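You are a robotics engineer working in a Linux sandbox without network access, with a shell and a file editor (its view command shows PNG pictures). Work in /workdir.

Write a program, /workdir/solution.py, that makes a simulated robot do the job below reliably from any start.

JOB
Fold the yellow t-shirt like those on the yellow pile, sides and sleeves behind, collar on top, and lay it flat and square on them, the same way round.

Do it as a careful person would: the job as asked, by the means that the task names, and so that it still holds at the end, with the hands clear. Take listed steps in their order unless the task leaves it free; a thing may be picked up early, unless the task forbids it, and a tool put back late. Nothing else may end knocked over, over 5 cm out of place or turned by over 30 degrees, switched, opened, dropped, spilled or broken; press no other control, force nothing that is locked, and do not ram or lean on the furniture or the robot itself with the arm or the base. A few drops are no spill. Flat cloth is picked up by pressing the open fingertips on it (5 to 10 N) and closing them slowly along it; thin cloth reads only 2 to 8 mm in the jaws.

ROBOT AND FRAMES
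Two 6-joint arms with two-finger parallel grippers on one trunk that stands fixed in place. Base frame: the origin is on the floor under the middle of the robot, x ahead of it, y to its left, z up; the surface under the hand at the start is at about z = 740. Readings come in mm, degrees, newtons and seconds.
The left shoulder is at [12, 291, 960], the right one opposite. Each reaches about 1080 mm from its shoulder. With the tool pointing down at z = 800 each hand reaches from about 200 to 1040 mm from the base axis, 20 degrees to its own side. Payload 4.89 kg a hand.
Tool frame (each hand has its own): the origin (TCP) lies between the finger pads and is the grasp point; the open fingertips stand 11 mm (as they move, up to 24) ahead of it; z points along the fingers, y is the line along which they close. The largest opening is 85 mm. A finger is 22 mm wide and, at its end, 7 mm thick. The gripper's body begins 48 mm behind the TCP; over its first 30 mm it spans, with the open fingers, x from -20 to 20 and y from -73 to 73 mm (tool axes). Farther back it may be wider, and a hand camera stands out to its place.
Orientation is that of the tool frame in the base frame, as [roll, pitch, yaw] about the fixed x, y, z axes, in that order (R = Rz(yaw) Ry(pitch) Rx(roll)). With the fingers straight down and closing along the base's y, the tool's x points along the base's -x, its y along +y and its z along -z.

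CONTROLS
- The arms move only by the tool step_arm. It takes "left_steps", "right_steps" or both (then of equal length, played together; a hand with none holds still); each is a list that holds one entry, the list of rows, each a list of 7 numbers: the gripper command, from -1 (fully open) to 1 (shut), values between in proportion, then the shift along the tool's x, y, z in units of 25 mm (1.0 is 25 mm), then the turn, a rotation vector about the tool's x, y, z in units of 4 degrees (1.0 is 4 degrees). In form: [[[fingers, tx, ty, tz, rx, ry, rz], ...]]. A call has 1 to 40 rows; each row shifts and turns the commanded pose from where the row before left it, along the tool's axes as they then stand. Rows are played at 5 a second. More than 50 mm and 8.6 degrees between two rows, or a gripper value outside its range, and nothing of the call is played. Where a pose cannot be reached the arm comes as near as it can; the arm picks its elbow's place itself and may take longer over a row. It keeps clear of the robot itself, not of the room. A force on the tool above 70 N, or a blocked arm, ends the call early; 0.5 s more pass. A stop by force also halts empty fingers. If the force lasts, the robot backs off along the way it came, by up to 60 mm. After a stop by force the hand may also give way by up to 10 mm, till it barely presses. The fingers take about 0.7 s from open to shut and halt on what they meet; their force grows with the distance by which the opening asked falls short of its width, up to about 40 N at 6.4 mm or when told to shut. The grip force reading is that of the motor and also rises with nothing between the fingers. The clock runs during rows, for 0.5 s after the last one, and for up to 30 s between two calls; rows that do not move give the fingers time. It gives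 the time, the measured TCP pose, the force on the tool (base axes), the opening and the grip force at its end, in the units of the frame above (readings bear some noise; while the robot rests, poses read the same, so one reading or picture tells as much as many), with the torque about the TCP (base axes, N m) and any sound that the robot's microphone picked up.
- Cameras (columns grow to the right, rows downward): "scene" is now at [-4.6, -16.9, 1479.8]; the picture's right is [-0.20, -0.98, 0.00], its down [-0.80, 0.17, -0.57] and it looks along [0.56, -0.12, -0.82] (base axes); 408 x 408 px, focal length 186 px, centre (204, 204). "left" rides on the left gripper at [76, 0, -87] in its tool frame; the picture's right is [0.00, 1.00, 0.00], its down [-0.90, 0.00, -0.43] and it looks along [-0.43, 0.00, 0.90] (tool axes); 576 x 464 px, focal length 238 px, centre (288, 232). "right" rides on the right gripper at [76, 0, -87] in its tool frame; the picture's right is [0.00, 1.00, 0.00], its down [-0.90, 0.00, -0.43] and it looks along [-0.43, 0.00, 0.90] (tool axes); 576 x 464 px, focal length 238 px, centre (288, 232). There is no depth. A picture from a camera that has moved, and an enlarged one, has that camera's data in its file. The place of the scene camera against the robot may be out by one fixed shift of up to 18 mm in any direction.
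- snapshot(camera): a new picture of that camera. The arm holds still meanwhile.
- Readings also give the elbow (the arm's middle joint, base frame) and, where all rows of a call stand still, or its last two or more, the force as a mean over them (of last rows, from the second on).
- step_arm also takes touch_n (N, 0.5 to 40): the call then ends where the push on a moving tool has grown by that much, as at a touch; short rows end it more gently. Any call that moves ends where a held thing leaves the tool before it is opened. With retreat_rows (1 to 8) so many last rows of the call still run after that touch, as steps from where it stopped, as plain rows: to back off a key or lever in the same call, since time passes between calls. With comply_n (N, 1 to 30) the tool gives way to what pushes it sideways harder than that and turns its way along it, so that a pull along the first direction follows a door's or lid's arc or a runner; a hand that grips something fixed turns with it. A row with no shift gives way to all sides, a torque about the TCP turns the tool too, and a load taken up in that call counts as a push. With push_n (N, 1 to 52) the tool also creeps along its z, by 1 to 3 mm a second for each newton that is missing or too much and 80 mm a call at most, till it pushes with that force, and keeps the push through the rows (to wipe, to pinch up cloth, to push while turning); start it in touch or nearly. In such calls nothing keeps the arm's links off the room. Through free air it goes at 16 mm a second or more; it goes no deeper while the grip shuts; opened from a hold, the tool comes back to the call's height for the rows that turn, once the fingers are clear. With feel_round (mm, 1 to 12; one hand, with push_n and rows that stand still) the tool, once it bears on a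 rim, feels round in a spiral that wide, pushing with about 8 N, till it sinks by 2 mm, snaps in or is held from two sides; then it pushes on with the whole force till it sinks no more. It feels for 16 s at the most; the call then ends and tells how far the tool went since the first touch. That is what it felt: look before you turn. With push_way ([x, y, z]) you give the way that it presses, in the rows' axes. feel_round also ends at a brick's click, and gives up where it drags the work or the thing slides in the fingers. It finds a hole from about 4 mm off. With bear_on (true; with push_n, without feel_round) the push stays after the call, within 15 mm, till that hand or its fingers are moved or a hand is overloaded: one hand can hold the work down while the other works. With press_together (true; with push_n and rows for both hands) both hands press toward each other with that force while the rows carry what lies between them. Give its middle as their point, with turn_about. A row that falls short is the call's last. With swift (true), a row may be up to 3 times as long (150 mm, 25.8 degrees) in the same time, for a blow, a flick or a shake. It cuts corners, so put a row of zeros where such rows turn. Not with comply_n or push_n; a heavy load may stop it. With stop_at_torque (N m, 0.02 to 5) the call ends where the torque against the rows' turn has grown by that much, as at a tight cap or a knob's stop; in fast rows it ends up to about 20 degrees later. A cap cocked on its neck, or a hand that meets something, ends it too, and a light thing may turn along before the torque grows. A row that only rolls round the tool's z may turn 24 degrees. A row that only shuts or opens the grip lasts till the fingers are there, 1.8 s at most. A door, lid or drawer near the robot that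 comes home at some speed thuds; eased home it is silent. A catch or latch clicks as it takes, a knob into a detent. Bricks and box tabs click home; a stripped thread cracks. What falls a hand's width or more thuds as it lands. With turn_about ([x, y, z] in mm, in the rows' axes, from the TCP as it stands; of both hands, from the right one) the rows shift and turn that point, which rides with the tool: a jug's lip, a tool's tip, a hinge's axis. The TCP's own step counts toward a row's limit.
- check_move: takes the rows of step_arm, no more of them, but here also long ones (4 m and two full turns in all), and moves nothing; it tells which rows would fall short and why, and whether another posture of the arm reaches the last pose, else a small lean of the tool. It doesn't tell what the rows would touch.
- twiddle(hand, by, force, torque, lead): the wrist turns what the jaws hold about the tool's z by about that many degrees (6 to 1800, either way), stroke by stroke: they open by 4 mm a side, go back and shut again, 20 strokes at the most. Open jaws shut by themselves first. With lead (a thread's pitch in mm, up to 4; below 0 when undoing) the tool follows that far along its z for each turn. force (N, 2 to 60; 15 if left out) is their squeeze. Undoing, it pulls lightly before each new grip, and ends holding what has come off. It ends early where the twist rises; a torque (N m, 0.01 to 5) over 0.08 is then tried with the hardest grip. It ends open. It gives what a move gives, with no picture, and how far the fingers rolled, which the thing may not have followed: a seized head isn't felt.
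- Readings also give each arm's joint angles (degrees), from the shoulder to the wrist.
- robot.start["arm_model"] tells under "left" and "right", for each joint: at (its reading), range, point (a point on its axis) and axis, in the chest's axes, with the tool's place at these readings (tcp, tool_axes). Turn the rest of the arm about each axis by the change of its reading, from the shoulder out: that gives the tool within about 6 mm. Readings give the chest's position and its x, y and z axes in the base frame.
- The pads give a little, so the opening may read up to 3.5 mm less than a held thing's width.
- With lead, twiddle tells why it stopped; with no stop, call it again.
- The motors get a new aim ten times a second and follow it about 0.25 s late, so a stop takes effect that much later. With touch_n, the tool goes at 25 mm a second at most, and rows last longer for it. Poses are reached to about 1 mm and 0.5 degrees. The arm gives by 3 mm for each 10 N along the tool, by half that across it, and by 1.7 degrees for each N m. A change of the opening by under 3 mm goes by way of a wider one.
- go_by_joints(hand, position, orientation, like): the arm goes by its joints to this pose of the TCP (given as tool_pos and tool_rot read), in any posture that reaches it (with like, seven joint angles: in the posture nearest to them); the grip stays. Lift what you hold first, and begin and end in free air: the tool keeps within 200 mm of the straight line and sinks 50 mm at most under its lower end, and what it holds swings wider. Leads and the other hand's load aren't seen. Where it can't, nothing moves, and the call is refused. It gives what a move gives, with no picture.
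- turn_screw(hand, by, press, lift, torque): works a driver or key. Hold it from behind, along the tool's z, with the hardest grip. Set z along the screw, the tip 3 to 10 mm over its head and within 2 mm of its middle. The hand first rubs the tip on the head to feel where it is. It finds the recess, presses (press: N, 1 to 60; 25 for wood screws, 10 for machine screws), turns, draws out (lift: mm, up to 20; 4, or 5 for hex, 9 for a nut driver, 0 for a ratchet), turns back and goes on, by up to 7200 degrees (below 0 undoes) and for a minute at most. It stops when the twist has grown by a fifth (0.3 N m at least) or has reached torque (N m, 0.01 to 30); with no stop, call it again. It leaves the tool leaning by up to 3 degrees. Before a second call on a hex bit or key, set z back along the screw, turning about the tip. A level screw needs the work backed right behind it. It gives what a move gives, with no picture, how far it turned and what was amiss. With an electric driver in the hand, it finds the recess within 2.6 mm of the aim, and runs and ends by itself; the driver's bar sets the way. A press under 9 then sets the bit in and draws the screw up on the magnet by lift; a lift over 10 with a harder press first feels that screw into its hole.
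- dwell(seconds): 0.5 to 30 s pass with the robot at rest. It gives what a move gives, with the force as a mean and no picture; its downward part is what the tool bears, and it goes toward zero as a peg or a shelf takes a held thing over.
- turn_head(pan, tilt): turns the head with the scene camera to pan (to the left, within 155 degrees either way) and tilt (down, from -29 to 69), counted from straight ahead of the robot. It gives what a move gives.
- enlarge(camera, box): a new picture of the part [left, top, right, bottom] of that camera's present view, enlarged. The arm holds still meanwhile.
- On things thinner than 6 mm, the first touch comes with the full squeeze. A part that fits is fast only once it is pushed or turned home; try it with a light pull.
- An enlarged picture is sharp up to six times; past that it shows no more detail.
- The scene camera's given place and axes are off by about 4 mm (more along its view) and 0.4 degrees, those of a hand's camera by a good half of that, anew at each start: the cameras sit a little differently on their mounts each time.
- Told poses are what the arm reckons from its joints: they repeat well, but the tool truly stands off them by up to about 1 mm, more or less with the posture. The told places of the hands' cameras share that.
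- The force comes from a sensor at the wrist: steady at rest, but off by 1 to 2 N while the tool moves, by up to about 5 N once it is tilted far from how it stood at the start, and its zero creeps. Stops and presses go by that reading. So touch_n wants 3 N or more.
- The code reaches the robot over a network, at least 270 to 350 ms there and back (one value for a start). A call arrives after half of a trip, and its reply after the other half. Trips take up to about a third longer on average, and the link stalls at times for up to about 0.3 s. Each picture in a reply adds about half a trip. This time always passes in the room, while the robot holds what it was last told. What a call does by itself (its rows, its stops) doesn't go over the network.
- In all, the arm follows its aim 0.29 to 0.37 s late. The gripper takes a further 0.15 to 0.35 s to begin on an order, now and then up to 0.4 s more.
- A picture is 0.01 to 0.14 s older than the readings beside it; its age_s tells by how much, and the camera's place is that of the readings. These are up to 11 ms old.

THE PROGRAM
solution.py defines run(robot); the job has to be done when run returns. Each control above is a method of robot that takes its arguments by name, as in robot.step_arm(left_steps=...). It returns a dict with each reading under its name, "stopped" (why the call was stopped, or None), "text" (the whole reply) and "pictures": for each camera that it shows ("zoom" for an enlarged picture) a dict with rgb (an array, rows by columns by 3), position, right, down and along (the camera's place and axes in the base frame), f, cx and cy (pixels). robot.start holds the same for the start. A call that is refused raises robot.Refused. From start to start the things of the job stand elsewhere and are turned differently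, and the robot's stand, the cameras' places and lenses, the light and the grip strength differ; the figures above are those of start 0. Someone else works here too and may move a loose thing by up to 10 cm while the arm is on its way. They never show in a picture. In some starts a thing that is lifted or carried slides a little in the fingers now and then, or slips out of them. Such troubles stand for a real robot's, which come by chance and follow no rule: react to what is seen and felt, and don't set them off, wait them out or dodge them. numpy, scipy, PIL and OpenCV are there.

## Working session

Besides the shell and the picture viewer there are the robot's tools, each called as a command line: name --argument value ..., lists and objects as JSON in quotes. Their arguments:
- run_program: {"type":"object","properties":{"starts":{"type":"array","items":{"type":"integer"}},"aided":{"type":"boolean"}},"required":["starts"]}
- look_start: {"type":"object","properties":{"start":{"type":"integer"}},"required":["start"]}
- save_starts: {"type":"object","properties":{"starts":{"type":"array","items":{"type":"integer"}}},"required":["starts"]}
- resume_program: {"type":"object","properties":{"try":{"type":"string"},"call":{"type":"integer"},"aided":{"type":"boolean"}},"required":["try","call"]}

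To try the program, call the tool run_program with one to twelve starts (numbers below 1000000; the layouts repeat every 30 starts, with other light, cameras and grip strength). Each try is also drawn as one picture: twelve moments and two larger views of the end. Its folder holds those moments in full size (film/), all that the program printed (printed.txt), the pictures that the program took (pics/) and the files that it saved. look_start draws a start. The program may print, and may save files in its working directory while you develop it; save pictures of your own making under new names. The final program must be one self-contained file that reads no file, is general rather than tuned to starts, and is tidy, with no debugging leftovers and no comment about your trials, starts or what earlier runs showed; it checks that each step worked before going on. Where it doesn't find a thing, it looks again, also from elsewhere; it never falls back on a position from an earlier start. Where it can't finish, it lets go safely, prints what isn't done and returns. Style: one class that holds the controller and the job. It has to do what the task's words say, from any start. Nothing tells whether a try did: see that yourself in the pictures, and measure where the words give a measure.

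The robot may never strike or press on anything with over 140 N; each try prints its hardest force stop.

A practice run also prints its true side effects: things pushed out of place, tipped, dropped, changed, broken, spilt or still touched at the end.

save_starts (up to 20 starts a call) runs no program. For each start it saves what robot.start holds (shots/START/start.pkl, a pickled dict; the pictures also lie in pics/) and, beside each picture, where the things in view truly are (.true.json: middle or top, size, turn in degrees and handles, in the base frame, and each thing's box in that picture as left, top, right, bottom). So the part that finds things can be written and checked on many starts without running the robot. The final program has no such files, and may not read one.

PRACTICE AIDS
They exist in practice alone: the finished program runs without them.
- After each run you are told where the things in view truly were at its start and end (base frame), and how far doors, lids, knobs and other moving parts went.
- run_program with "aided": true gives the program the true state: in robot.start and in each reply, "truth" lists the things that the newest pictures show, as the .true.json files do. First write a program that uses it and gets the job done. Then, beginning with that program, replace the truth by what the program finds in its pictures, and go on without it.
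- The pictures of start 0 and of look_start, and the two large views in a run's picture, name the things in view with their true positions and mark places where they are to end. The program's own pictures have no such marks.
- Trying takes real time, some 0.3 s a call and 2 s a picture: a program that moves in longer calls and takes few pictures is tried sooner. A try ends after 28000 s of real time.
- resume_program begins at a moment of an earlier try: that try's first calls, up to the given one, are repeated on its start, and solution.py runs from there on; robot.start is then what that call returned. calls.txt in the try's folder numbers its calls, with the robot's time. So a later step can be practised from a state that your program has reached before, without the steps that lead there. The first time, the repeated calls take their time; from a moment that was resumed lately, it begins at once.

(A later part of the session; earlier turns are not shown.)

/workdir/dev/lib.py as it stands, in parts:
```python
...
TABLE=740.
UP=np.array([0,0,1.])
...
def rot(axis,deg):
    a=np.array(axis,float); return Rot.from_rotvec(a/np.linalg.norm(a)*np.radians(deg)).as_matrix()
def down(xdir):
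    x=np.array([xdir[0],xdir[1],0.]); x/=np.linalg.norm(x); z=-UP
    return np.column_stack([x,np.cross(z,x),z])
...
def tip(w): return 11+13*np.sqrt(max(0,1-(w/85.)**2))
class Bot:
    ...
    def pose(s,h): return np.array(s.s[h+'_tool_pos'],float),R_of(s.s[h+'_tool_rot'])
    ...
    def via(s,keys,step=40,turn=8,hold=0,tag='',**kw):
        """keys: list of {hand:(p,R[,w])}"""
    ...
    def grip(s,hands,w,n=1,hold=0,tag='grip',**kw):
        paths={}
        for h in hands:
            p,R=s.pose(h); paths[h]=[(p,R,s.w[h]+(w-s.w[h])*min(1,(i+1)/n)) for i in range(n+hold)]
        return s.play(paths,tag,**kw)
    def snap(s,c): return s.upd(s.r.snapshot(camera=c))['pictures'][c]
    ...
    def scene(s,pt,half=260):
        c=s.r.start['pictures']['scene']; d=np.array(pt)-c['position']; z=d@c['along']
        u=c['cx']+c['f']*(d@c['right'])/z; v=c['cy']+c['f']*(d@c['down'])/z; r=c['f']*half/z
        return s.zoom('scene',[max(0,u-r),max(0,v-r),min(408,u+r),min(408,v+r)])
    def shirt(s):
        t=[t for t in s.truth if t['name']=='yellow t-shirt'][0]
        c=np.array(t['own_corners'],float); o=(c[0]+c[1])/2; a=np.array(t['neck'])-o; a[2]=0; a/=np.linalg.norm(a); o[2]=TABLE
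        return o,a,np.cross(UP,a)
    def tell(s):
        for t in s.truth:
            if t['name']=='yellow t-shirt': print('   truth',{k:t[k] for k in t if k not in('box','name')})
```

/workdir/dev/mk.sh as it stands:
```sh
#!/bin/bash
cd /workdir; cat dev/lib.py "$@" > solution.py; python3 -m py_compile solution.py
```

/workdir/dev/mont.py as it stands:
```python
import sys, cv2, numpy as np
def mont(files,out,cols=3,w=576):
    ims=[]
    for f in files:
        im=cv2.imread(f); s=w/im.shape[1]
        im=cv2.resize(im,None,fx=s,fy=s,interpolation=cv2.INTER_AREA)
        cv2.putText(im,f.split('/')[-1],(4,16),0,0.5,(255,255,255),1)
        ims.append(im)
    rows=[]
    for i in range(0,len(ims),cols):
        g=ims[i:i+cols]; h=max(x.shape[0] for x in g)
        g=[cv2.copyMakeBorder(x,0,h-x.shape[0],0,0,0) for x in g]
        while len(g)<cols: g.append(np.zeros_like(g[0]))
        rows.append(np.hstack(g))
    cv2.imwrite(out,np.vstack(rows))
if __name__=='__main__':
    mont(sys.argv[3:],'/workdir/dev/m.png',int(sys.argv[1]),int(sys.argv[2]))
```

View /workdir/dev/m.png

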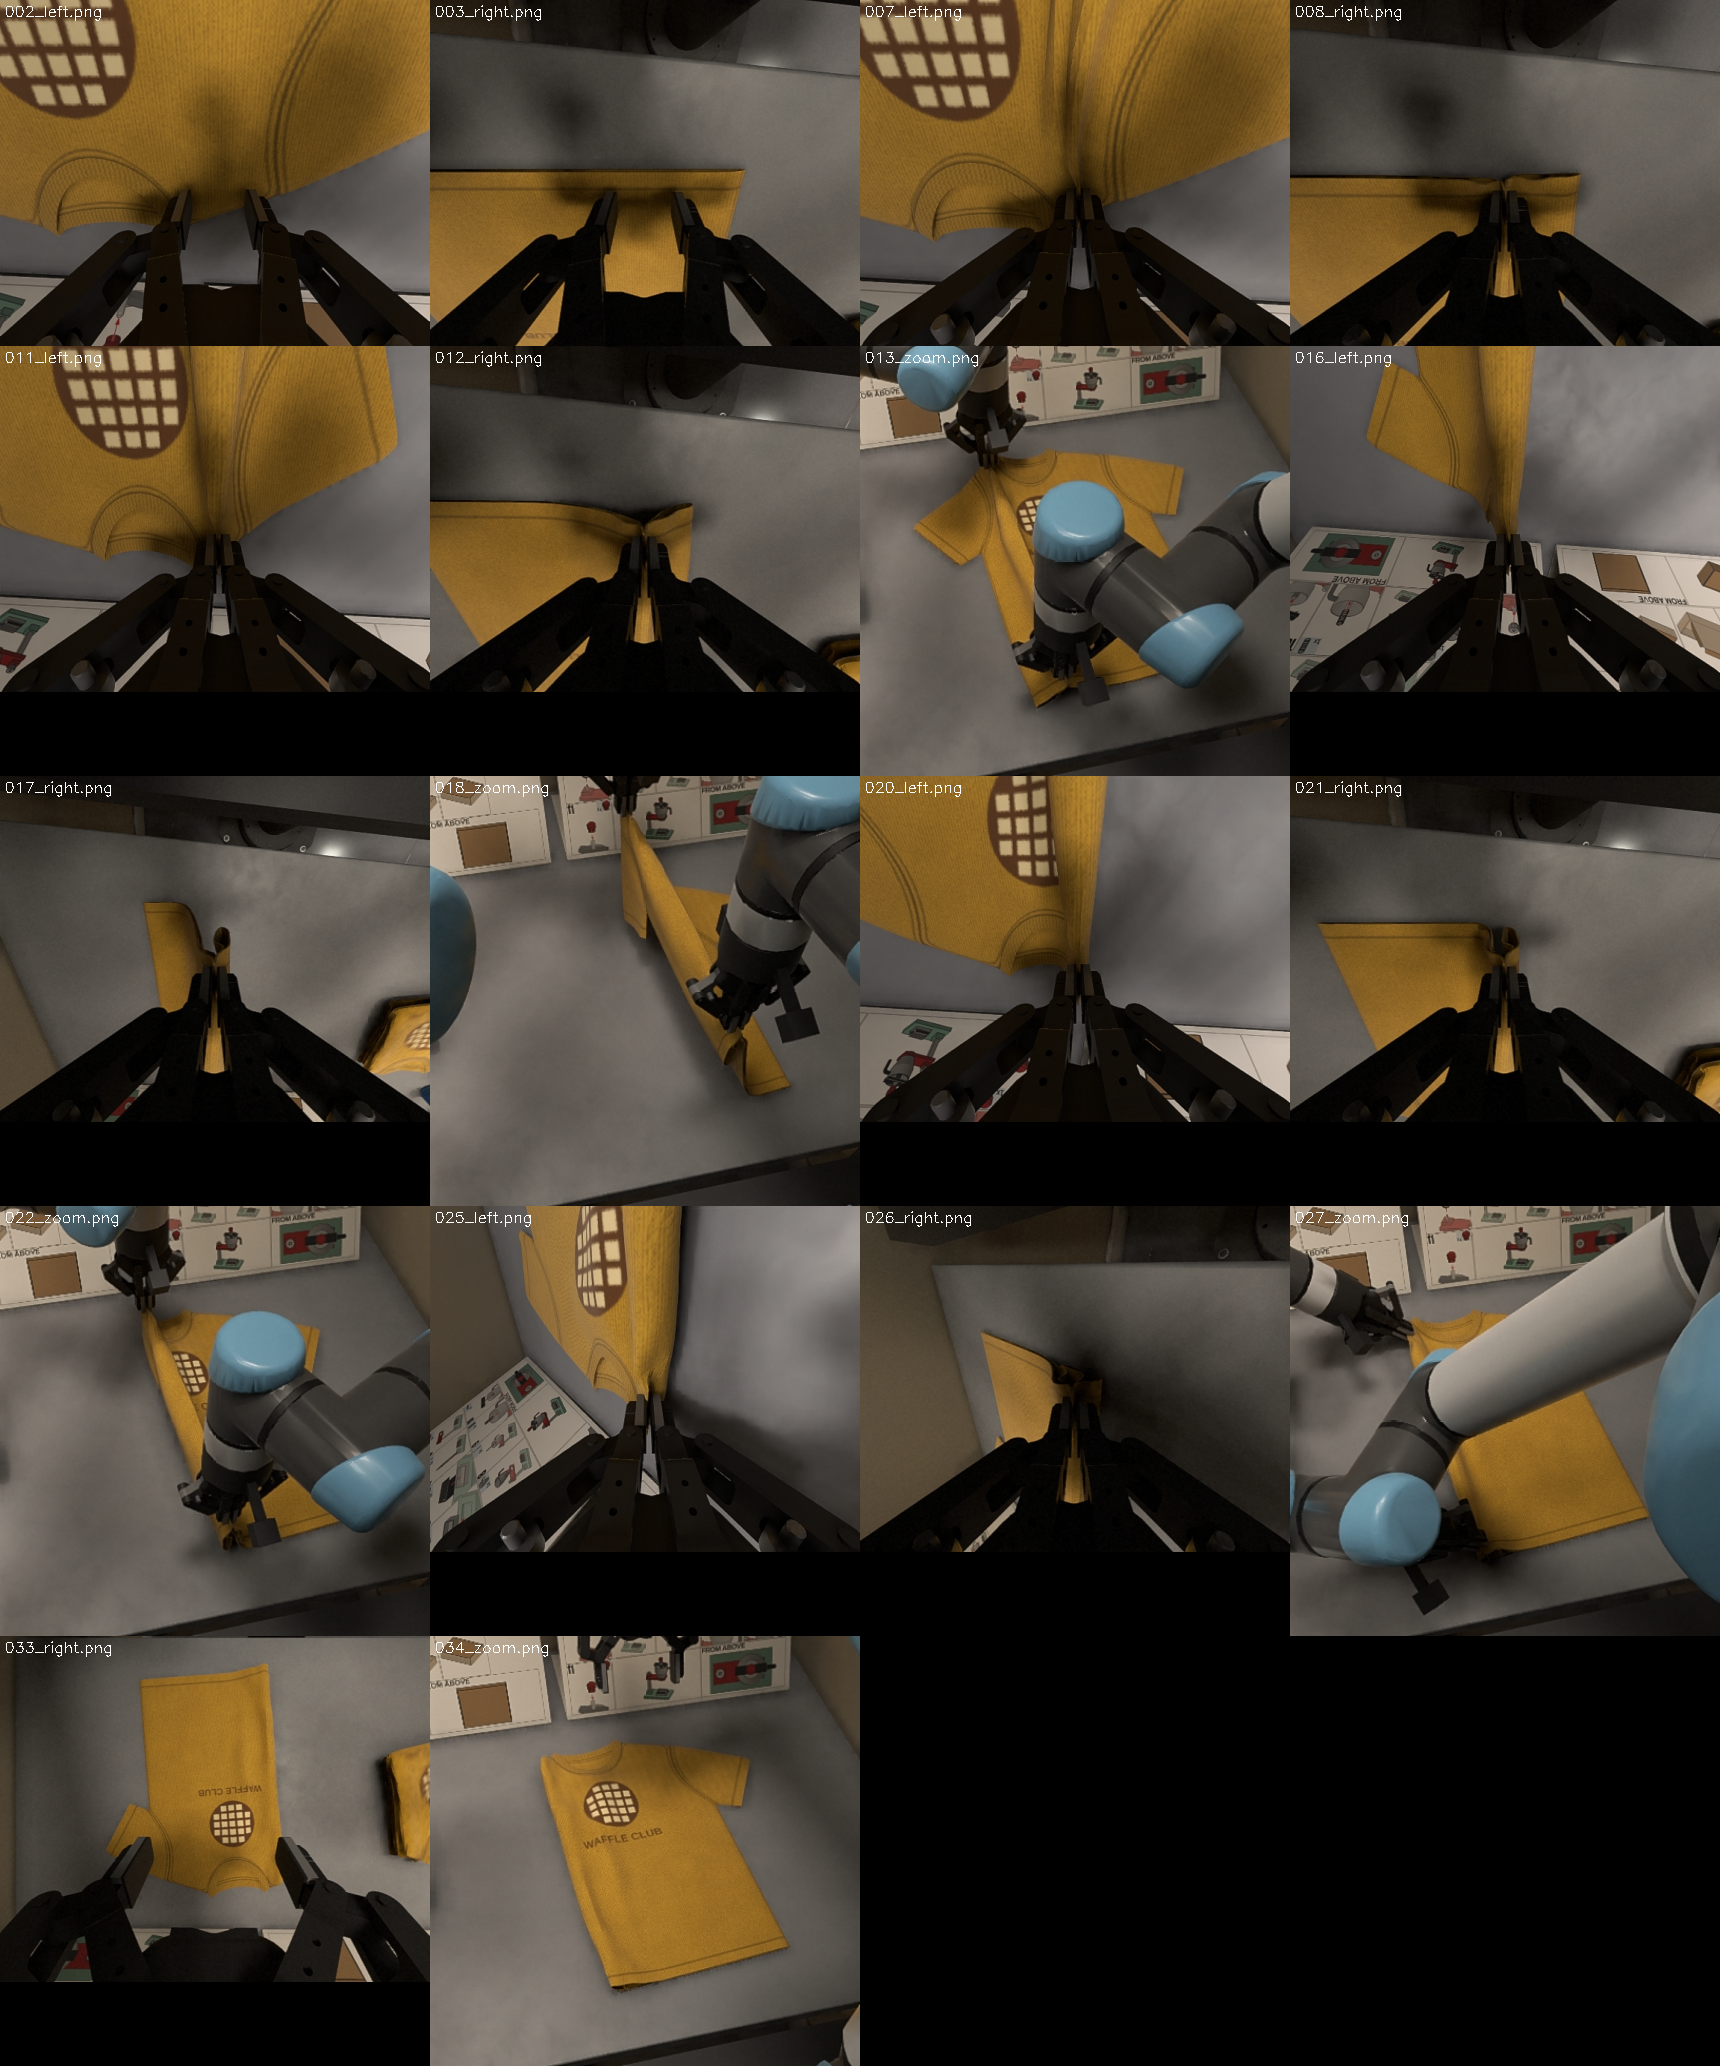

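```bash
cd /workdir; cat >> dev/lib.py <<'E'
def lookpose(cam,target,upish=None):
    """tool pose that puts the hand camera at cam, target seen 20 deg above picture centre, camera on the upper side"""
    cam=np.array(cam,float); d=np.array(target,float)-cam; d/=np.linalg.norm(d)
    y=np.cross(d,UP if upish is None else upish); y/=np.linalg.norm(y)
    x=np.cross(y,d); R=np.column_stack([x,y,d])@rot([0,1,0],5)
    return cam-R@np.array([76,0,-87.]),R
def proj(c,pt):
    d=np.array(pt,float)-c['position']; z=d@np.array(c['along'])
    return np.stack([c['cx']+c['f']*(d@np.array(c['right']))/z, c['cy']+c['f']*(d@np.array(c['down']))/z],-1)
E
cat > dev/e2.py <<'E'
def run(robot):
    b=Bot(robot); b.snap('right'); b.tell()
    a=np.array([np.cos(.087),np.sin(.087),0]); l=np.cross(UP,a)
    def view():
        # from the near side, looking at the hem end of the fold
        b.scene([275,-120,745],70)
        b.scene([680,-80,745],70)
    b.via([{'right':(np.array([450,-450,1000.]),down([-1,0]),85)}])
    view()
    # press along the fold with the closed finger tips of the left hand
    for p in ([290,-97],[340,-93],[390,-88]):
        P=np.array([*p,TABLE]); R=down(-a)
        b.via([{'left':(P+UP*120,R,0)},{'left':(P+UP*45,R,0)}])
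        b.grip(['left'],0,n=10,push_n=15)
        b.via([{'left':(P+UP*120,R,0)}])
    b.via([{'left':(np.array([500,250,1000.]),R,85)}])
    view(); b.tell()
E
dev/mk.sh dev/e2.py
```

```text
(no output)
```

resume_program --try "005_start0" --call 28 --aided true

```text
start 0: the program crashed; ended at 41 s after 2 calls; force stops 0; side effects: none; picture: runs/006_start0/film.png
truly, at the start (base frame, mm): yellow t-shirt middle [506.0, -191.0, 742.0], its own corners (two of the hem, then the upper outer ends) [[261.0, -46.0, 742.0], [290.0, -377.0, 742.0], [642.0, -433.0, 743.0], [598.0, 70.0, 743.0]], the middle of its top edge [708.0, -174.0, 742.0], 100% lying open; leaflet middle [882.0, 120.0, 873.0], turned -90.0 degrees; folded yellow t-shirt middle [529.0, 237.0, 771.0], turned -79.0 degrees; folded yellow t-shirt middle [539.0, 249.0, 750.0], turned -82.0 degrees; grounds cup middle [657.0, 428.0, 774.0], turned -90.0 degrees; water tank middle [743.0, 428.0, 787.0], turned -90.0 degrees; coffee flask middle [570.0, 428.0, 776.0], turned -90.0 degrees
truly, at the end (base frame, mm): yellow t-shirt middle [506.0, -185.0, 745.0], its own corners (two of the hem, then the upper outer ends) [[272.0, -131.0, 742.0], [286.0, -340.0, 742.0], [638.0, -398.0, 742.0], [606.0, -176.0, 741.0]], the middle of its top edge [702.0, -139.0, 742.0], 79% lying open; folded yellow t-shirt middle [529.0, 237.0, 771.0], turned -79.0 degrees; folded yellow t-shirt middle [539.0, 249.0, 750.0], turned -82.0 degrees; drip needle middle [480.0, 477.0, 792.0], turned 90.0 degrees; coffee flask middle [570.0, 428.0, 776.0], turned -90.0 degrees; grounds cup middle [657.0, 428.0, 774.0], turned -90.0 degrees; drip needle middle [480.0, 533.0, 792.0], turned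 90.0 degrees; water tank middle [743.0, 428.0, 787.0], turned -90.0 degrees; cork funnel middle [560.0, 515.0, 748.0], turned 90.0 degrees; mesh filter middle [647.0, 515.0, 770.0], turned 90.0 degrees
   truth {'centre': [506.0, -185.0, 745.0], 'corners': [[271.0, -87.0, 762.0], [286.0, -340.0, 742.0], [638.0, -398.0, 742.0], [685.0, -58.0, 763.0]], 'top_z': 767.0, 'own_corners': [[272.0, -131.0, 742.0], [286.0, -340.0, 742.0], [638.0, -398.0, 742.0], [606.0, -176.0, 741.0]], 'lies_open': 0.79, 'neck': [702.0, -139.0, 742.0]}
 t 41.1  | l [500.3, 249.7, 1050.1] F[0.2, 0.4, 0.2] w85.2 g0.1 | r [449.1, -450.1, 999.8] F[-0.4, 0.3, 0.0] w85.2 g0.1
Traceback (most recent call last):
  File "solution.py", line 93, in run
    view()
    ~~~~^^
  File "solution.py", line 90, in view
    b.scene([275,-120,745],70)
    ~~~~~~~^^^^^^^^^^^^^^^^^^^
  File "solution.py", line 66, in scene
    c=s.r.start['pictures']['scene']; d=np.array(pt)-c['position']; z=d@c['along']
      ~~~~~~~~~~~~~~~~~~~~~^^^^^^^^^
KeyError: 'scene'
```

```bash
cd /workdir; python3 - <<'E'
s=open('dev/lib.py').read()
s=s.replace("c=s.r.start['pictures']['scene']; d=","s.sc=getattr(s,'sc',None) or s.r.start.get('pictures',{}).get('scene') or s.snap('scene')\n        c=s.sc; d=")
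open('dev/lib.py','w').write(s)
E
dev/mk.sh dev/e2.py
```

```text
(no output)
```

resume_program --try "005_start0" --call 28 --aided true

```text
start 0: the program ran to its end; ended at 68 s after 17 calls; force stops 0; side effects: none; picture: runs/007_start0/film.png
truly, at the start (base frame, mm): yellow t-shirt middle [506.0, -191.0, 742.0], its own corners (two of the hem, then the upper outer ends) [[261.0, -46.0, 742.0], [290.0, -377.0, 742.0], [642.0, -433.0, 743.0], [598.0, 70.0, 743.0]], the middle of its top edge [708.0, -174.0, 742.0], 100% lying open; leaflet middle [882.0, 120.0, 873.0], turned -90.0 degrees; folded yellow t-shirt middle [529.0, 237.0, 771.0], turned -79.0 degrees; folded yellow t-shirt middle [539.0, 249.0, 750.0], turned -82.0 degrees; grounds cup middle [657.0, 428.0, 774.0], turned -90.0 degrees; water tank middle [743.0, 428.0, 787.0], turned -90.0 degrees; coffee flask middle [570.0, 428.0, 776.0], turned -90.0 degrees
truly, at the end (base frame, mm): yellow t-shirt middle [506.0, -185.0, 745.0], its own corners (two of the hem, then the upper outer ends) [[273.0, -129.0, 742.0], [286.0, -340.0, 742.0], [638.0, -398.0, 742.0], [606.0, -176.0, 741.0]], the middle of its top edge [702.0, -139.0, 742.0], 80% lying open; folded yellow t-shirt middle [529.0, 237.0, 771.0], turned -79.0 degrees; folded yellow t-shirt middle [539.0, 249.0, 750.0], turned -82.0 degrees; coffee flask middle [570.0, 428.0, 776.0], turned -90.0 degrees; drip needle middle [480.0, 477.0, 792.0], turned 90.0 degrees; grounds cup middle [657.0, 428.0, 774.0], turned -90.0 degrees; drip needle middle [480.0, 533.0, 792.0], turned 90.0 degrees; cork funnel middle [560.0, 515.0, 748.0], turned 90.0 degrees; water tank middle [743.0, 428.0, 787.0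], turned -90.0 degrees; mesh filter middle [647.0, 515.0, 770.0], turned 90.0 degrees; tank lid middle [733.0, 515.0, 748.0], turned 90.0 degrees; leaflet middle [882.0, 120.0, 873.0], turned -90.0 degrees
   truth {'centre': [506.0, -185.0, 745.0], 'corners': [[271.0, -87.0, 762.0], [286.0, -340.0, 742.0], [638.0, -398.0, 742.0], [685.0, -58.0, 763.0]], 'top_z': 767.0, 'own_corners': [[272.0, -131.0, 742.0], [286.0, -340.0, 742.0], [638.0, -398.0, 742.0], [606.0, -176.0, 741.0]], 'lies_open': 0.79, 'neck': [702.0, -139.0, 742.0]}
 t 41.1  | l [500.3, 249.7, 1050.1] F[0.2, 0.4, 0.2] w85.2 g0.0 | r [449.1, -450.0, 1000.0] F[-0.4, 0.3, 0.0] w85.2 g0.0
 t 46.3  | l [290.6, -97.2, 785.1] F[-0.4, 0.0, 0.4] w0.0 g32.5 | r [449.5, -449.7, 999.9] F[0.1, 0.0, -0.2] w85.2 g0.1
grip t 49.4  | l [291.4, -97.6, 768.7] F[-2.8, 1.2, 15.9] w0.0 g31.8 | r [449.3, -449.5, 1000.0] F[-0.2, 0.1, -0.1] w85.2 g0.0
 t 51.0  | l [288.9, -96.7, 853.9] F[0.1, 0.2, -0.3] w0.0 g32.0 | r [449.5, -449.5, 999.9] F[-0.3, -0.2, -0.1] w85.2 g0.1
 t 52.8  | l [340.4, -93.2, 785.4] F[0.1, 0.0, 0.3] w0.0 g32.1 | r [449.6, -449.6, 999.8] F[-0.3, 0.3, 0.2] w85.2 g0.0
grip t 55.9  | l [340.1, -93.6, 767.4] F[-0.2, 2.6, 15.5] w0.0 g32.1 | r [449.4, -449.5, 1000.0] F[0.4, -0.2, 0.5] w85.2 g0.1
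 t 57.5  | l [339.7, -92.8, 854.3] F[0.2, 0.2, -0.2] w0.0 g32.2 | r [449.5, -449.5, 999.9] F[-0.3, -0.7, 0.1] w85.2 g0.0
 t 59.3  | l [390.1, -87.4, 785.3] F[0.0, 0.2, 1.1] w0.0 g32.4 | r [449.6, -449.6, 999.9] F[-0.4, -0.3, 0.0] w85.2 g0.0
grip t 62.4  | l [390.6, -88.0, 767.3] F[-1.1, 1.6, 14.8] w0.0 g31.6 | r [449.3, -449.5, 1000.0] F[-0.6, -0.4, 0.1] w85.2 g0.0
 t 64.0  | l [389.9, -87.5, 854.3] F[0.3, 0.1, 0.1] w0.0 g31.4 | r [449.5, -449.6, 999.9] F[0.1, -0.1, 0.6] w85.2 g0.2
 t 67.1  | l [499.0, 250.5, 999.7] F[-0.1, -0.1, 0.3] w85.2 g0.0 | r [449.6, -449.5, 999.9] F[-0.5, -0.2, 0.1] w85.2 g0.1
   truth {'centre': [506.0, -185.0, 745.0], 'corners': [[273.0, -83.0, 755.0], [286.0, -340.0, 742.0], [638.0, -398.0, 742.0], [685.0, -58.0, 763.0]], 'top_z': 767.0, 'own_corners': [[273.0, -129.0, 742.0], [286.0, -340.0, 742.0], [638.0, -398.0, 742.0], [606.0, -176.0, 741.0]], 'lies_open': 0.8, 'neck': [702.0, -139.0, 742.0]}
```

```bash
cd /workdir; python3 dev/mont.py 4 408 $(ls runs/007_start0/pics/*zoom.png)
```

```text
(no output)
```

View /workdir/dev/m.png

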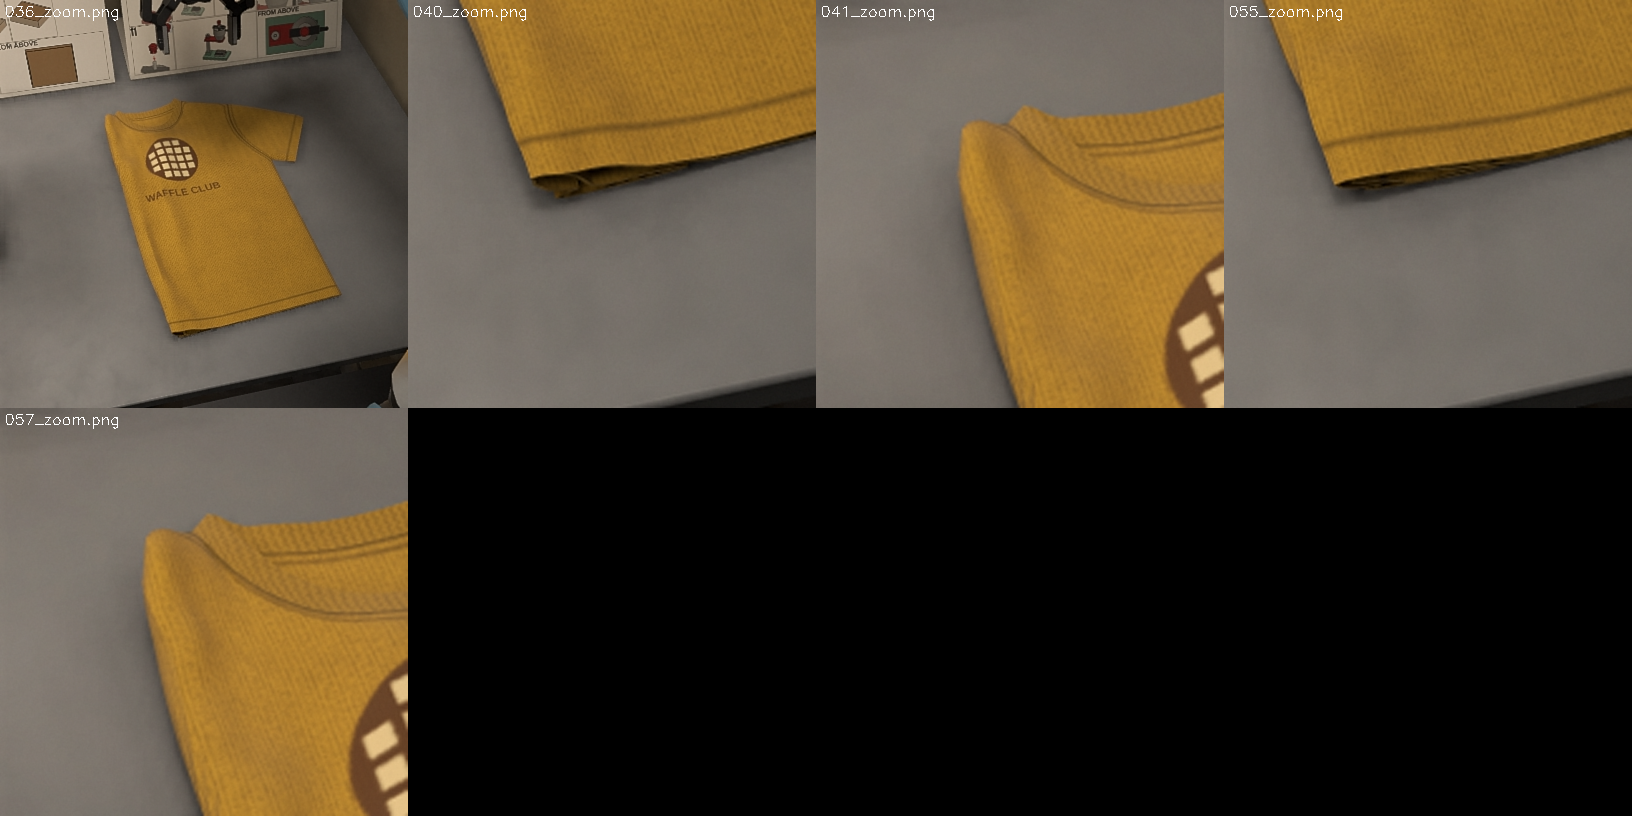

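```bash
cd /workdir
cat > dev/kin.py <<'E'
import numpy as np, pickle
from scipy.spatial.transform import Rotation as Rot
from scipy.optimize import least_squares
st=pickle.load(open('/workdir/shots/0/start.pkl','rb')); M=st['arm_model']; CH=np.array([0,0,960.])
def fk(h,q):
    m=M[h]; R=np.eye(3); t=np.zeros(3); pts=[]
    for i in range(7):
        a=np.array(m['axis'][i]); p=np.array(m['point'][i]); pts.append(R@p+t+CH)
        if not a.any(): continue
        Ri=Rot.from_rotvec(a/np.linalg.norm(a)*np.radians(q[i]-m['at'][i])).as_matrix()
        t=t+R@(p-Ri@p); R=R@Ri
    return R@np.array(m['tcp'])+t+CH, R@np.array(m['tool_axes']).T, pts
def ik(h,p,R,q0=None):
    q0=np.array(M[h]['at'] if q0 is None else q0,float); idx=[0,1,3,4,5,6]
    rg=np.array(M[h]['range'])[idx]
    def f(x):
        q=q0.copy(); q[idx]=x; p1,R1,_=fk(h,q)
        return np.r_[p1-p,200*Rot.from_matrix(R.T@R1).as_rotvec()]
    r=least_squares(f,np.clip(q0[idx],rg[:,0]+.1,rg[:,1]-.1),bounds=(rg[:,0],rg[:,1]),max_nfev=40)
    q=q0.copy(); q[idx]=r.x
    return q,np.linalg.norm(r.fun)
E
cat > dev/reach.py <<'E'
import sys; sys.path.insert(0,'dev')
from kin import *; from lib import *
for h,xs in (('left',(250,300,400,500,600,700,770)),):
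  for tl in (0,-45,45):
    print(h,'tilt about x',tl,' elbow angle (q4) / q6 at z=775')
    for x in xs:
        out=[]
        for y in (-500,-400,-300,-200,-100,0,100,200,300):
            q,e=ik(h,np.array([x,y,775.]),rot([1,0,0],tl)@down([-1,0]))
            out.append('  --   ' if e>2 else '%3.0f/%3.0f'%(q[3],q[5]))
        print(x,*out)
for tl in (0,30,45,60):
    print('left, fingers pointing forward by',tl,' closing along x, z=810; camera outside')
    for x in (300,350,400,450,550):
        out=[]
        for y in (-300,-200,-100,0,100,200,300,400):
            q,e=ik('left',np.array([x,y,810.]),rot([0,1,0],-tl)@down([0,1]))
            out.append('    --     ' if e>2 else '%3.0f/%3.0f/%3.0f'%(q[3],q[4],q[5]))
        print(x,*out)
E
time python3 dev/reach.py
```

```text
left tilt about x 0  elbow angle (q4) / q6 at z=775
250   --     52/ 90  78/ 90  98/ 90 115/ 90 130/ 90 144/ 90 157/ 90   --   
300   --     48/ 90  75/ 90  95/ 90 112/ 90 126/ 90 140/ 90 151/ 90 160/ 90
400   --     35/ 90  66/ 90  86/ 90 103/ 90 117/ 90 129/ 90 139/ 90 146/ 90
500   --      --     52/ 90  74/ 90  91/ 90 105/ 90 116/ 90 125/ 90 131/ 90
600   --      --     28/ 90  58/ 90  77/ 90  91/ 90 102/ 90 110/ 90 115/ 90
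700   --      --      --     33/ 90  58/ 90  73/ 90  84/ 90  92/ 90  97/ 90
770   --      --      --      --     38/ 90  58/ 90  70/ 90  78/ 90  83/ 90
left tilt about x -45  elbow angle (q4) / q6 at z=775
250  64/ 73  87/ 71 106/ 68 122/ 64 137/ 58 152/ 51   --      --      --   
300  61/ 71  84/ 68 103/ 65 119/ 61 134/ 56 147/ 49 159/ 45   --    162/ 60
400  51/ 67  76/ 64  94/ 61 110/ 57 124/ 52 136/ 48 145/ 45 149/ 47 148/ 53
500  33/ 63  63/ 61  83/ 57  99/ 54 112/ 50 123/ 47 130/ 45 134/ 46 132/ 50
600   --     46/ 58  69/ 55  85/ 52  98/ 49 108/ 46 114/ 45 117/ 46 116/ 48
700   --      2/ 56  48/ 53  67/ 50  81/ 48  90/ 46  97/ 45  99/ 46  99/ 47
770   --      --     24/ 52  51/ 49  66/ 47  76/ 46  83/ 45  86/ 45  85/ 47
left tilt about x 45  elbow angle (q4) / q6 at z=775
250   --      --      --     53/106  79/108  99/111 116/114 132/119 147/126
300   --      --      --     49/108  76/111  96/113 113/117 128/122 142/128
400   --      --      --     37/112  67/115  88/118 104/122 119/126 132/131
500   --      --      --      2/116  54/118  76/121  93/125 107/128 119/132
600   --      --      --      --     32/121  61/124  79/127  93/130 104/133
700   --      --      --      --      --     37/126  61/129  76/131  87/133
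770   --      --      --      --      --      --     43/130  61/132  73/134
left, fingers pointing forward by 0  closing along x, z=810; camera outside
300  74/121/ 90  94/130/ 90 111/137/ 90 125/143/ 90 138/147/ 90 150/148/ 90 158/146/ 90 161/142/ 90
350  70/119/ 90  90/128/ 90 107/136/ 90 121/141/ 90 134/146/ 90 144/148/ 90 151/148/ 90 155/147/ 90
400  65/116/ 90  85/126/ 90 102/134/ 90 116/139/ 90 128/144/ 90 138/147/ 90 144/148/ 90 147/148/ 90
450  58/113/ 90  80/123/ 90  97/131/ 90 111/137/ 90 122/142/ 90 131/145/ 90 137/147/ 90 140/147/ 90
550  41/104/ 90  66/117/ 90  84/125/ 90  98/132/ 90 108/136/ 90 117/140/ 90 122/142/ 90 124/143/ 90
left, fingers pointing forward by 30  closing along x, z=810; camera outside
300  81/140/118 101/152/117 118/163/116 134/175/115 149/188/111 163/207/104     --          --     
350  79/141/117  99/153/116 116/165/115 131/176/113 145/189/109 159/204/102     --          --     
400  76/141/116  96/154/115 113/165/114 128/177/111 141/189/107 153/201/100 163/212/ 88     --     
450  72/141/116  92/154/114 109/165/112 123/176/109 136/187/105 147/198/ 98 156/205/ 88 160/205/ 78
550  61/139/114  82/152/112  99/163/110 113/173/107 125/182/102 134/190/ 96 141/195/ 89 144/195/ 81
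left, fingers pointing forward by 45  closing along x, z=810; camera outside
300  83/149/133 102/163/132 119/176/131 135/192/129 150/212/125 164/247/116     --          --     
350  81/152/132 100/166/131 117/180/129 133/195/126 147/214/121 160/243/110     --          --     
400  78/154/130  98/168/129 115/182/127 130/197/123 143/215/117 156/236/106     --          --     
450  75/155/129  94/170/127 111/183/125 126/198/121 139/213/114 150/230/104 160/247/ 87     --     
550  65/155/126  86/170/124 102/183/120 116/195/116 128/207/109 138/218/100 145/226/ 88 149/228/ 75
left, fingers pointing forward by 60  closing along x, z=810; camera outside
300  82/160/147 101/176/147 118/192/145 133/211/143 147/236/139     --          --          --     
350  80/166/146  99/181/145 116/198/143 131/216/139 144/240/133 156/273/120     --          --     
400  77/169/144  97/185/142 113/201/140 128/219/135 141/240/128 152/267/114     --          --     
450  74/172/142  93/188/140 110/204/136 124/220/131 137/239/123 148/260/109     --          --     
550  64/173/138  85/189/135 101/204/130 115/218/125 127/232/116 137/246/104 144/257/ 87 148/260/ 69
real	0m5.399s
user	0m5.454s
sys	0m0.072s
```

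```bash
cd /workdir; cat >> dev/lib.py <<'E'
H=('left','right')
MODEL=np.array([[0,166.5],[0,-166.5],[346,-252.3],[346,252.3],[434,0]])
def fit(b,idx):
    t=[t for t in b.truth if t['name']=='yellow t-shirt'][0]
    X=np.array(t['own_corners']+[t['neck']])[idx,:2]; Mo=MODEL[idx]
    A=Mo-Mo.mean(0); B=X-X.mean(0); th=np.arctan2((A[:,0]*B[:,1]-A[:,1]*B[:,0]).sum(),(A*B).sum())
    a=np.array([np.cos(th),np.sin(th),0]); l=np.cross(UP,a)
    o=np.array([*X.mean(0),TABLE])-a*Mo.mean(0)[0]-l*Mo.mean(0)[1]
    return o,a,l
def local(b,o,a,l,tag=''):
    t=[t for t in b.truth if t['name']=='yellow t-shirt'][0]
    f=lambda P:[[round((p-o)@a),round((p-o)@l),round(p[2]-o[2])] for p in np.array(P)]
    print('  LOCAL',tag,'own',f(t['own_corners']),'neck',f([t['neck']]),'outline',f(t['corners']),'top',t['top_z']-o[2],'open',t['lies_open'])
def pile(b):
    t=max([t for t in b.truth if t['name'].startswith('folded')],key=lambda t:t['centre'][2])
    th=np.radians(t['yaw']+90); a=np.array([np.cos(th),np.sin(th),0])
    return np.array([*t['centre'][:2],t['foot_top_z'][1]]),a,np.cross(UP,a)
def pinch(b,P,R,W,F=7,up=14):
    hs=list(P)
    b.via([{h:(P[h]+UP*(tip(W)+up),R[h],W) for h in hs}],hold=1,tag='above')
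    b.grip(hs,W,n=7,push_n=F,tag='press')
    b.grip(hs,0,n=8,hold=1,push_n=F,tag='close')
    return {h:b.pose(h)[0] for h in hs}
def topview(b,c,hand='right',height=330,xdir=(-1,0)):
    R=down(xdir)@rot([0,1,0],10)
    axis=R@np.array([-.43,0,.9]); cam=np.array([c[0],c[1],TABLE+height])-R[:,0]*0
    return cam-R@np.array([76,0,-87.]),R
E
cat > dev/e3.py <<'E'
def fold(b,o,a,l,s,W=30):
    far,near=('left','right') if s>0 else ('right','left')
    u=l*s; R={h:down(-a) for h in H}
    P={far:o+a*405+u*92,near:o+a*20+u*92}
    b.via([{h:(P[h]+UP*200,R[h],W) for h in H}],tag='over')
    G=pinch(b,P,R,W)
    b.via([{h:(G[h]+UP*30-u*10,R[h]) for h in H},{h:(G[h]+UP*162-u*145,R[h]) for h in H}],step=20,hold=2,tag='lift')
    b.snap(near); local(b,o,a,l,'up')
    b.via([{h:(G[h]+UP*8+u*35,R[h]) for h in H},{h:(G[h]+UP*6+u*45,R[h]) for h in H}],step=15,hold=1,tag='lay')
    b.snap(near); local(b,o,a,l,'down')
    b.grip(H,30,n=2,hold=1)
    b.via([{h:(G[h]+UP*40+u*60,R[h]) for h in H},{h:(G[h]+UP*220+u*45,R[h]) for h in H}],step=40,tag='away')
def park(b,c):
    b.via([{'left':(np.array([500,280,1000.]),down([-1,0]),85),'right':(np.array([c[0]+130,c[1],980.]),rot([0,1,0],15)@down([-1,0]),85)}])
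    b.snap('right')
def run(robot):
    b=Bot(robot); o,a,l=b.shirt(); pc,pa,pl=pile(b)
    fold(b,o,a,l,1)
    park(b,o+a*220); o,a,l=fit(b,[1,2,4]); local(b,o,a,l,'after1')
    b.via([{'right':(np.array([650,-330,1000.]),down([-1,0]))}])
    fold(b,o,a,l,-1)
    o=o-l*45
    b.via([{'left':(np.array([350,100,1000.]),down([-1,0]))}])
    park(b,o+a*220); local(b,o,a,l,'after2'); b.scene(o+a*220,280)
    t=[t for t in b.truth if t['name']=='yellow t-shirt'][0]
    c=np.array(t['corners']); al=(c-o)@a; lo=c[np.argsort(al)[:2]].mean(0); hi=c[np.argsort(al)[2:]].mean(0)
    o=np.array([*lo[:2],TABLE]); a=hi-lo; a[2]=0; a/=np.linalg.norm(a); l=np.cross(UP,a)
    sg={'left':1,'right':-1}
    R={h:rot(a,-8*sg[h])@down(l*sg[h]) for h in H}
    P={h:o+a*212+l*sg[h]*72 for h in H}
    b.via([{h:(P[h]+UP*230+l*sg[h]*60,R[h],30) for h in H},{h:(P[h]+UP*120,R[h],30) for h in H}],tag='over')
    G=pinch(b,P,R,30,up=28)
    b.via([{h:(G[h]+UP*285,R[h]) for h in H}],step=20,hold=2,tag='lift')
    b.snap('right'); b.scene(o+a*212+UP*150,280); local(b,o,a,l,'hang')
    R={h:rot(pa,-8*sg[h])@down(pl*sg[h]) for h in H}
    def at(x,z): return {h:(pc+pa*x+pl*sg[h]*72+UP*(z+24),R[h]) for h in H}
    b.via([at(135,262)],step=25,hold=3,tag='carry')
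    b.scene(pc+UP*120,280); local(b,pc,pa,pl,'over pile')
    b.via([at(135,215),at(20,125)],step=15,tag='lay')
    b.scene(pc+UP*60,280); local(b,pc,pa,pl,'half')
    b.via([at(-100,15),at(-108,8)],step=15,hold=1,tag='lay')
    b.snap('right'); local(b,pc,pa,pl,'down')
    b.grip(H,30,n=2,hold=1)
    b.via([at(-125,40),at(-125,200)],tag='away')
    b.via([{'right':(np.array([450,-250,1000.]),down([-1,0]),85),'left':(pc+pa*80+UP*170,rot(pl,15)@down(-pa),85)}])
    b.snap('left'); local(b,pc,pa,pl,'end'); b.scene(pc,170); print(pile(b),pc)
E
dev/mk.sh dev/e3.py
```

```text
(no output)
```

run_program --starts '[0]' --aided true

```text
start 0: the program ran to its end; ended at 133 s after 45 calls; force stops 0; side effects: none; picture: runs/008_start0/film.png
truly, at the start (base frame, mm): yellow t-shirt middle [506.0, -191.0, 742.0], its own corners (two of the hem, then the upper outer ends) [[261.0, -46.0, 742.0], [290.0, -377.0, 742.0], [642.0, -433.0, 743.0], [598.0, 70.0, 743.0]], the middle of its top edge [708.0, -174.0, 742.0], 100% lying open; leaflet middle [882.0, 120.0, 873.0], turned -90.0 degrees; folded yellow t-shirt middle [529.0, 237.0, 771.0], turned -79.0 degrees; folded yellow t-shirt middle [539.0, 249.0, 750.0], turned -82.0 degrees; grounds cup middle [657.0, 428.0, 774.0], turned -90.0 degrees; water tank middle [743.0, 428.0, 787.0], turned -90.0 degrees; coffee flask middle [570.0, 428.0, 776.0], turned -90.0 degrees
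truly, at the end (base frame, mm): yellow t-shirt middle [525.0, 235.0, 795.0], its own corners (two of the hem, then the upper outer ends) [[615.0, 336.0, 792.0], [631.0, 180.0, 795.0], [560.0, 248.0, 791.0], [607.0, 310.0, 791.0]], the middle of its top edge [635.0, 229.0, 784.0], 31% lying open; folded yellow t-shirt middle [523.0, 234.0, 771.0], turned -80.0 degrees; folded yellow t-shirt middle [534.0, 246.0, 750.0], turned -83.0 degrees; coffee flask middle [570.0, 428.0, 776.0], turned -90.0 degrees; grounds cup middle [657.0, 428.0, 774.0], turned -90.0 degrees; water tank middle [743.0, 428.0, 787.0], turned -90.0 degrees; drip needle middle [480.0, 477.0, 792.0], turned 90.0 degrees; leaflet middle [882.0, 120.0, 873.0], turned -90.0 degrees; mesh filter middle [647.0, 515.0, 770.0], turned 90.0 degrees; cork funnel middle [560.0, 515.0, 748.0], turned 90.0 degrees; drip needle middle [480.0, 533.0, 792.0], turned 90.0 degrees; tank lid middle [733.0, 515.0, 748.0], turned 90.0 degrees
10], [3, -96, 17], [425, -97, 14], [421, 86, 6]] top 22.0 open 0.54
over t 84.2  | l [487.1, -115.4, 858.7] F[0.3, 0.6, 0.7] w29.6 g0.1 | r [497.6, -259.3, 859.7] F[0.3, -0.7, -0.5] w30.0 g0.2
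above t 85.8  | l [485.1, -115.0, 791.1] F[0.6, 1.1, 1.2] w29.6 g0.0 | r [497.6, -259.1, 791.3] F[1.0, 0.1, -0.6] w30.0 g0.0
press t 88.2  | l [485.3, -115.9, 783.0] F[0.1, 1.0, 0.9] w29.6 g0.1 | r [497.2, -256.7, 774.9] F[0.8, -0.7, -0.3] w30.0 g0.0
close t 102.0  | l [486.2, -119.0, 768.8] F[-0.2, 1.5, 7.1] w1.2 g21.7 | r [498.3, -255.4, 769.6] F[0.7, -0.3, 6.9] w5.6 g27.3
lift t 106.5  | l [486.9, -116.8, 1051.1] F[0.3, 0.6, 0.1] w1.2 g20.8 | r [497.3, -254.5, 1051.2] F[-1.2, -0.9, -1.4] w3.6 g39.8
  LOCAL hang own [[196, 80, 71], [205, -53, 72], [217, 18, 137], [208, 52, 83]] neck [[235, -25, 74]] outline [[166, 102, 90], [168, -85, 83], [259, -102, 95], [247, 128, 104]] top 297.0 open 0.12
carry t 113.0  | l [645.4, 333.5, 1068.3] F[0.5, 0.3, 0.5] w1.2 g20.9 | r [675.4, 192.0, 1068.5] F[0.8, -0.7, -0.9] w3.2 g39.9
  LOCAL over pile own [[115, 83, 46], [121, -62, 47], [141, 12, 111], [128, 54, 58]] neck [[154, -28, 48]] outline [[85, 100, 75], [81, -84, 60], [178, -102, 68], [164, 127, 78]] top 273.0 open 0.13
lay t 117.2  | l [534.5, 311.1, 931.7] F[0.1, 0.8, 0.5] w1.2 g20.6 | r [561.8, 168.8, 932.1] F[0.8, -0.2, -0.9] w3.2 g39.8
  LOCAL half own [[111, 80, -27], [127, -71, -21], [75, 6, 4], [117, 54, -20]] neck [[135, -30, -40]] outline [[18, 90, 50], [6, -96, 101], [144, -115, -14], [116, 106, -32]] top 136.0 open 0.2
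lay t 121.3  | l [408.5, 286.8, 814.9] F[0.8, 0.6, 1.4] w1.2 g20.9 | r [438.8, 145.8, 818.7] F[3.0, 0.3, 8.1] w3.2 g39.8
  LOCAL down own [[102, 82, 14], [88, -75, 14], [32, 5, 10], [89, 57, 10]] neck [[103, -28, 5]] outline [[-109, 81, 9], [-111, -97, 12], [80, -114, 27], [70, 130, 17]] top 42.0 open 0.31
grip t 126.0  | l [408.5, 286.7, 815.1] F[-0.1, 0.8, 1.2] w30.0 g0.1 | r [440.0, 146.0, 821.4] F[0.5, -0.6, -0.8] w30.0 g0.1
away t 128.0  | l [392.0, 283.6, 1005.4] F[0.3, 0.5, 0.6] w30.0 g0.1 | r [420.5, 143.1, 999.5] F[0.8, -0.1, -0.6] w30.0 g0.0
 t 131.7  | l [607.9, 252.0, 951.6] F[0.8, -0.7, -0.7] w85.2 g0.0 | r [451.7, -250.0, 1001.7] F[-0.7, -0.1, 0.0] w85.2 g0.0
  LOCAL end own [[103, 81, 10], [89, -75, 13], [33, 5, 9], [90, 57, 9]] neck [[103, -28, 2]] outline [[-96, 81, 4], [-115, -96, 16], [84, -112, 35], [74, 128, 6]] top 40.0 open 0.31
(array([523., 234., 782.]), array([1. , 0.2, 0. ]), array([-0.2,  1. ,  0. ])) [529. 237. 782.]
```

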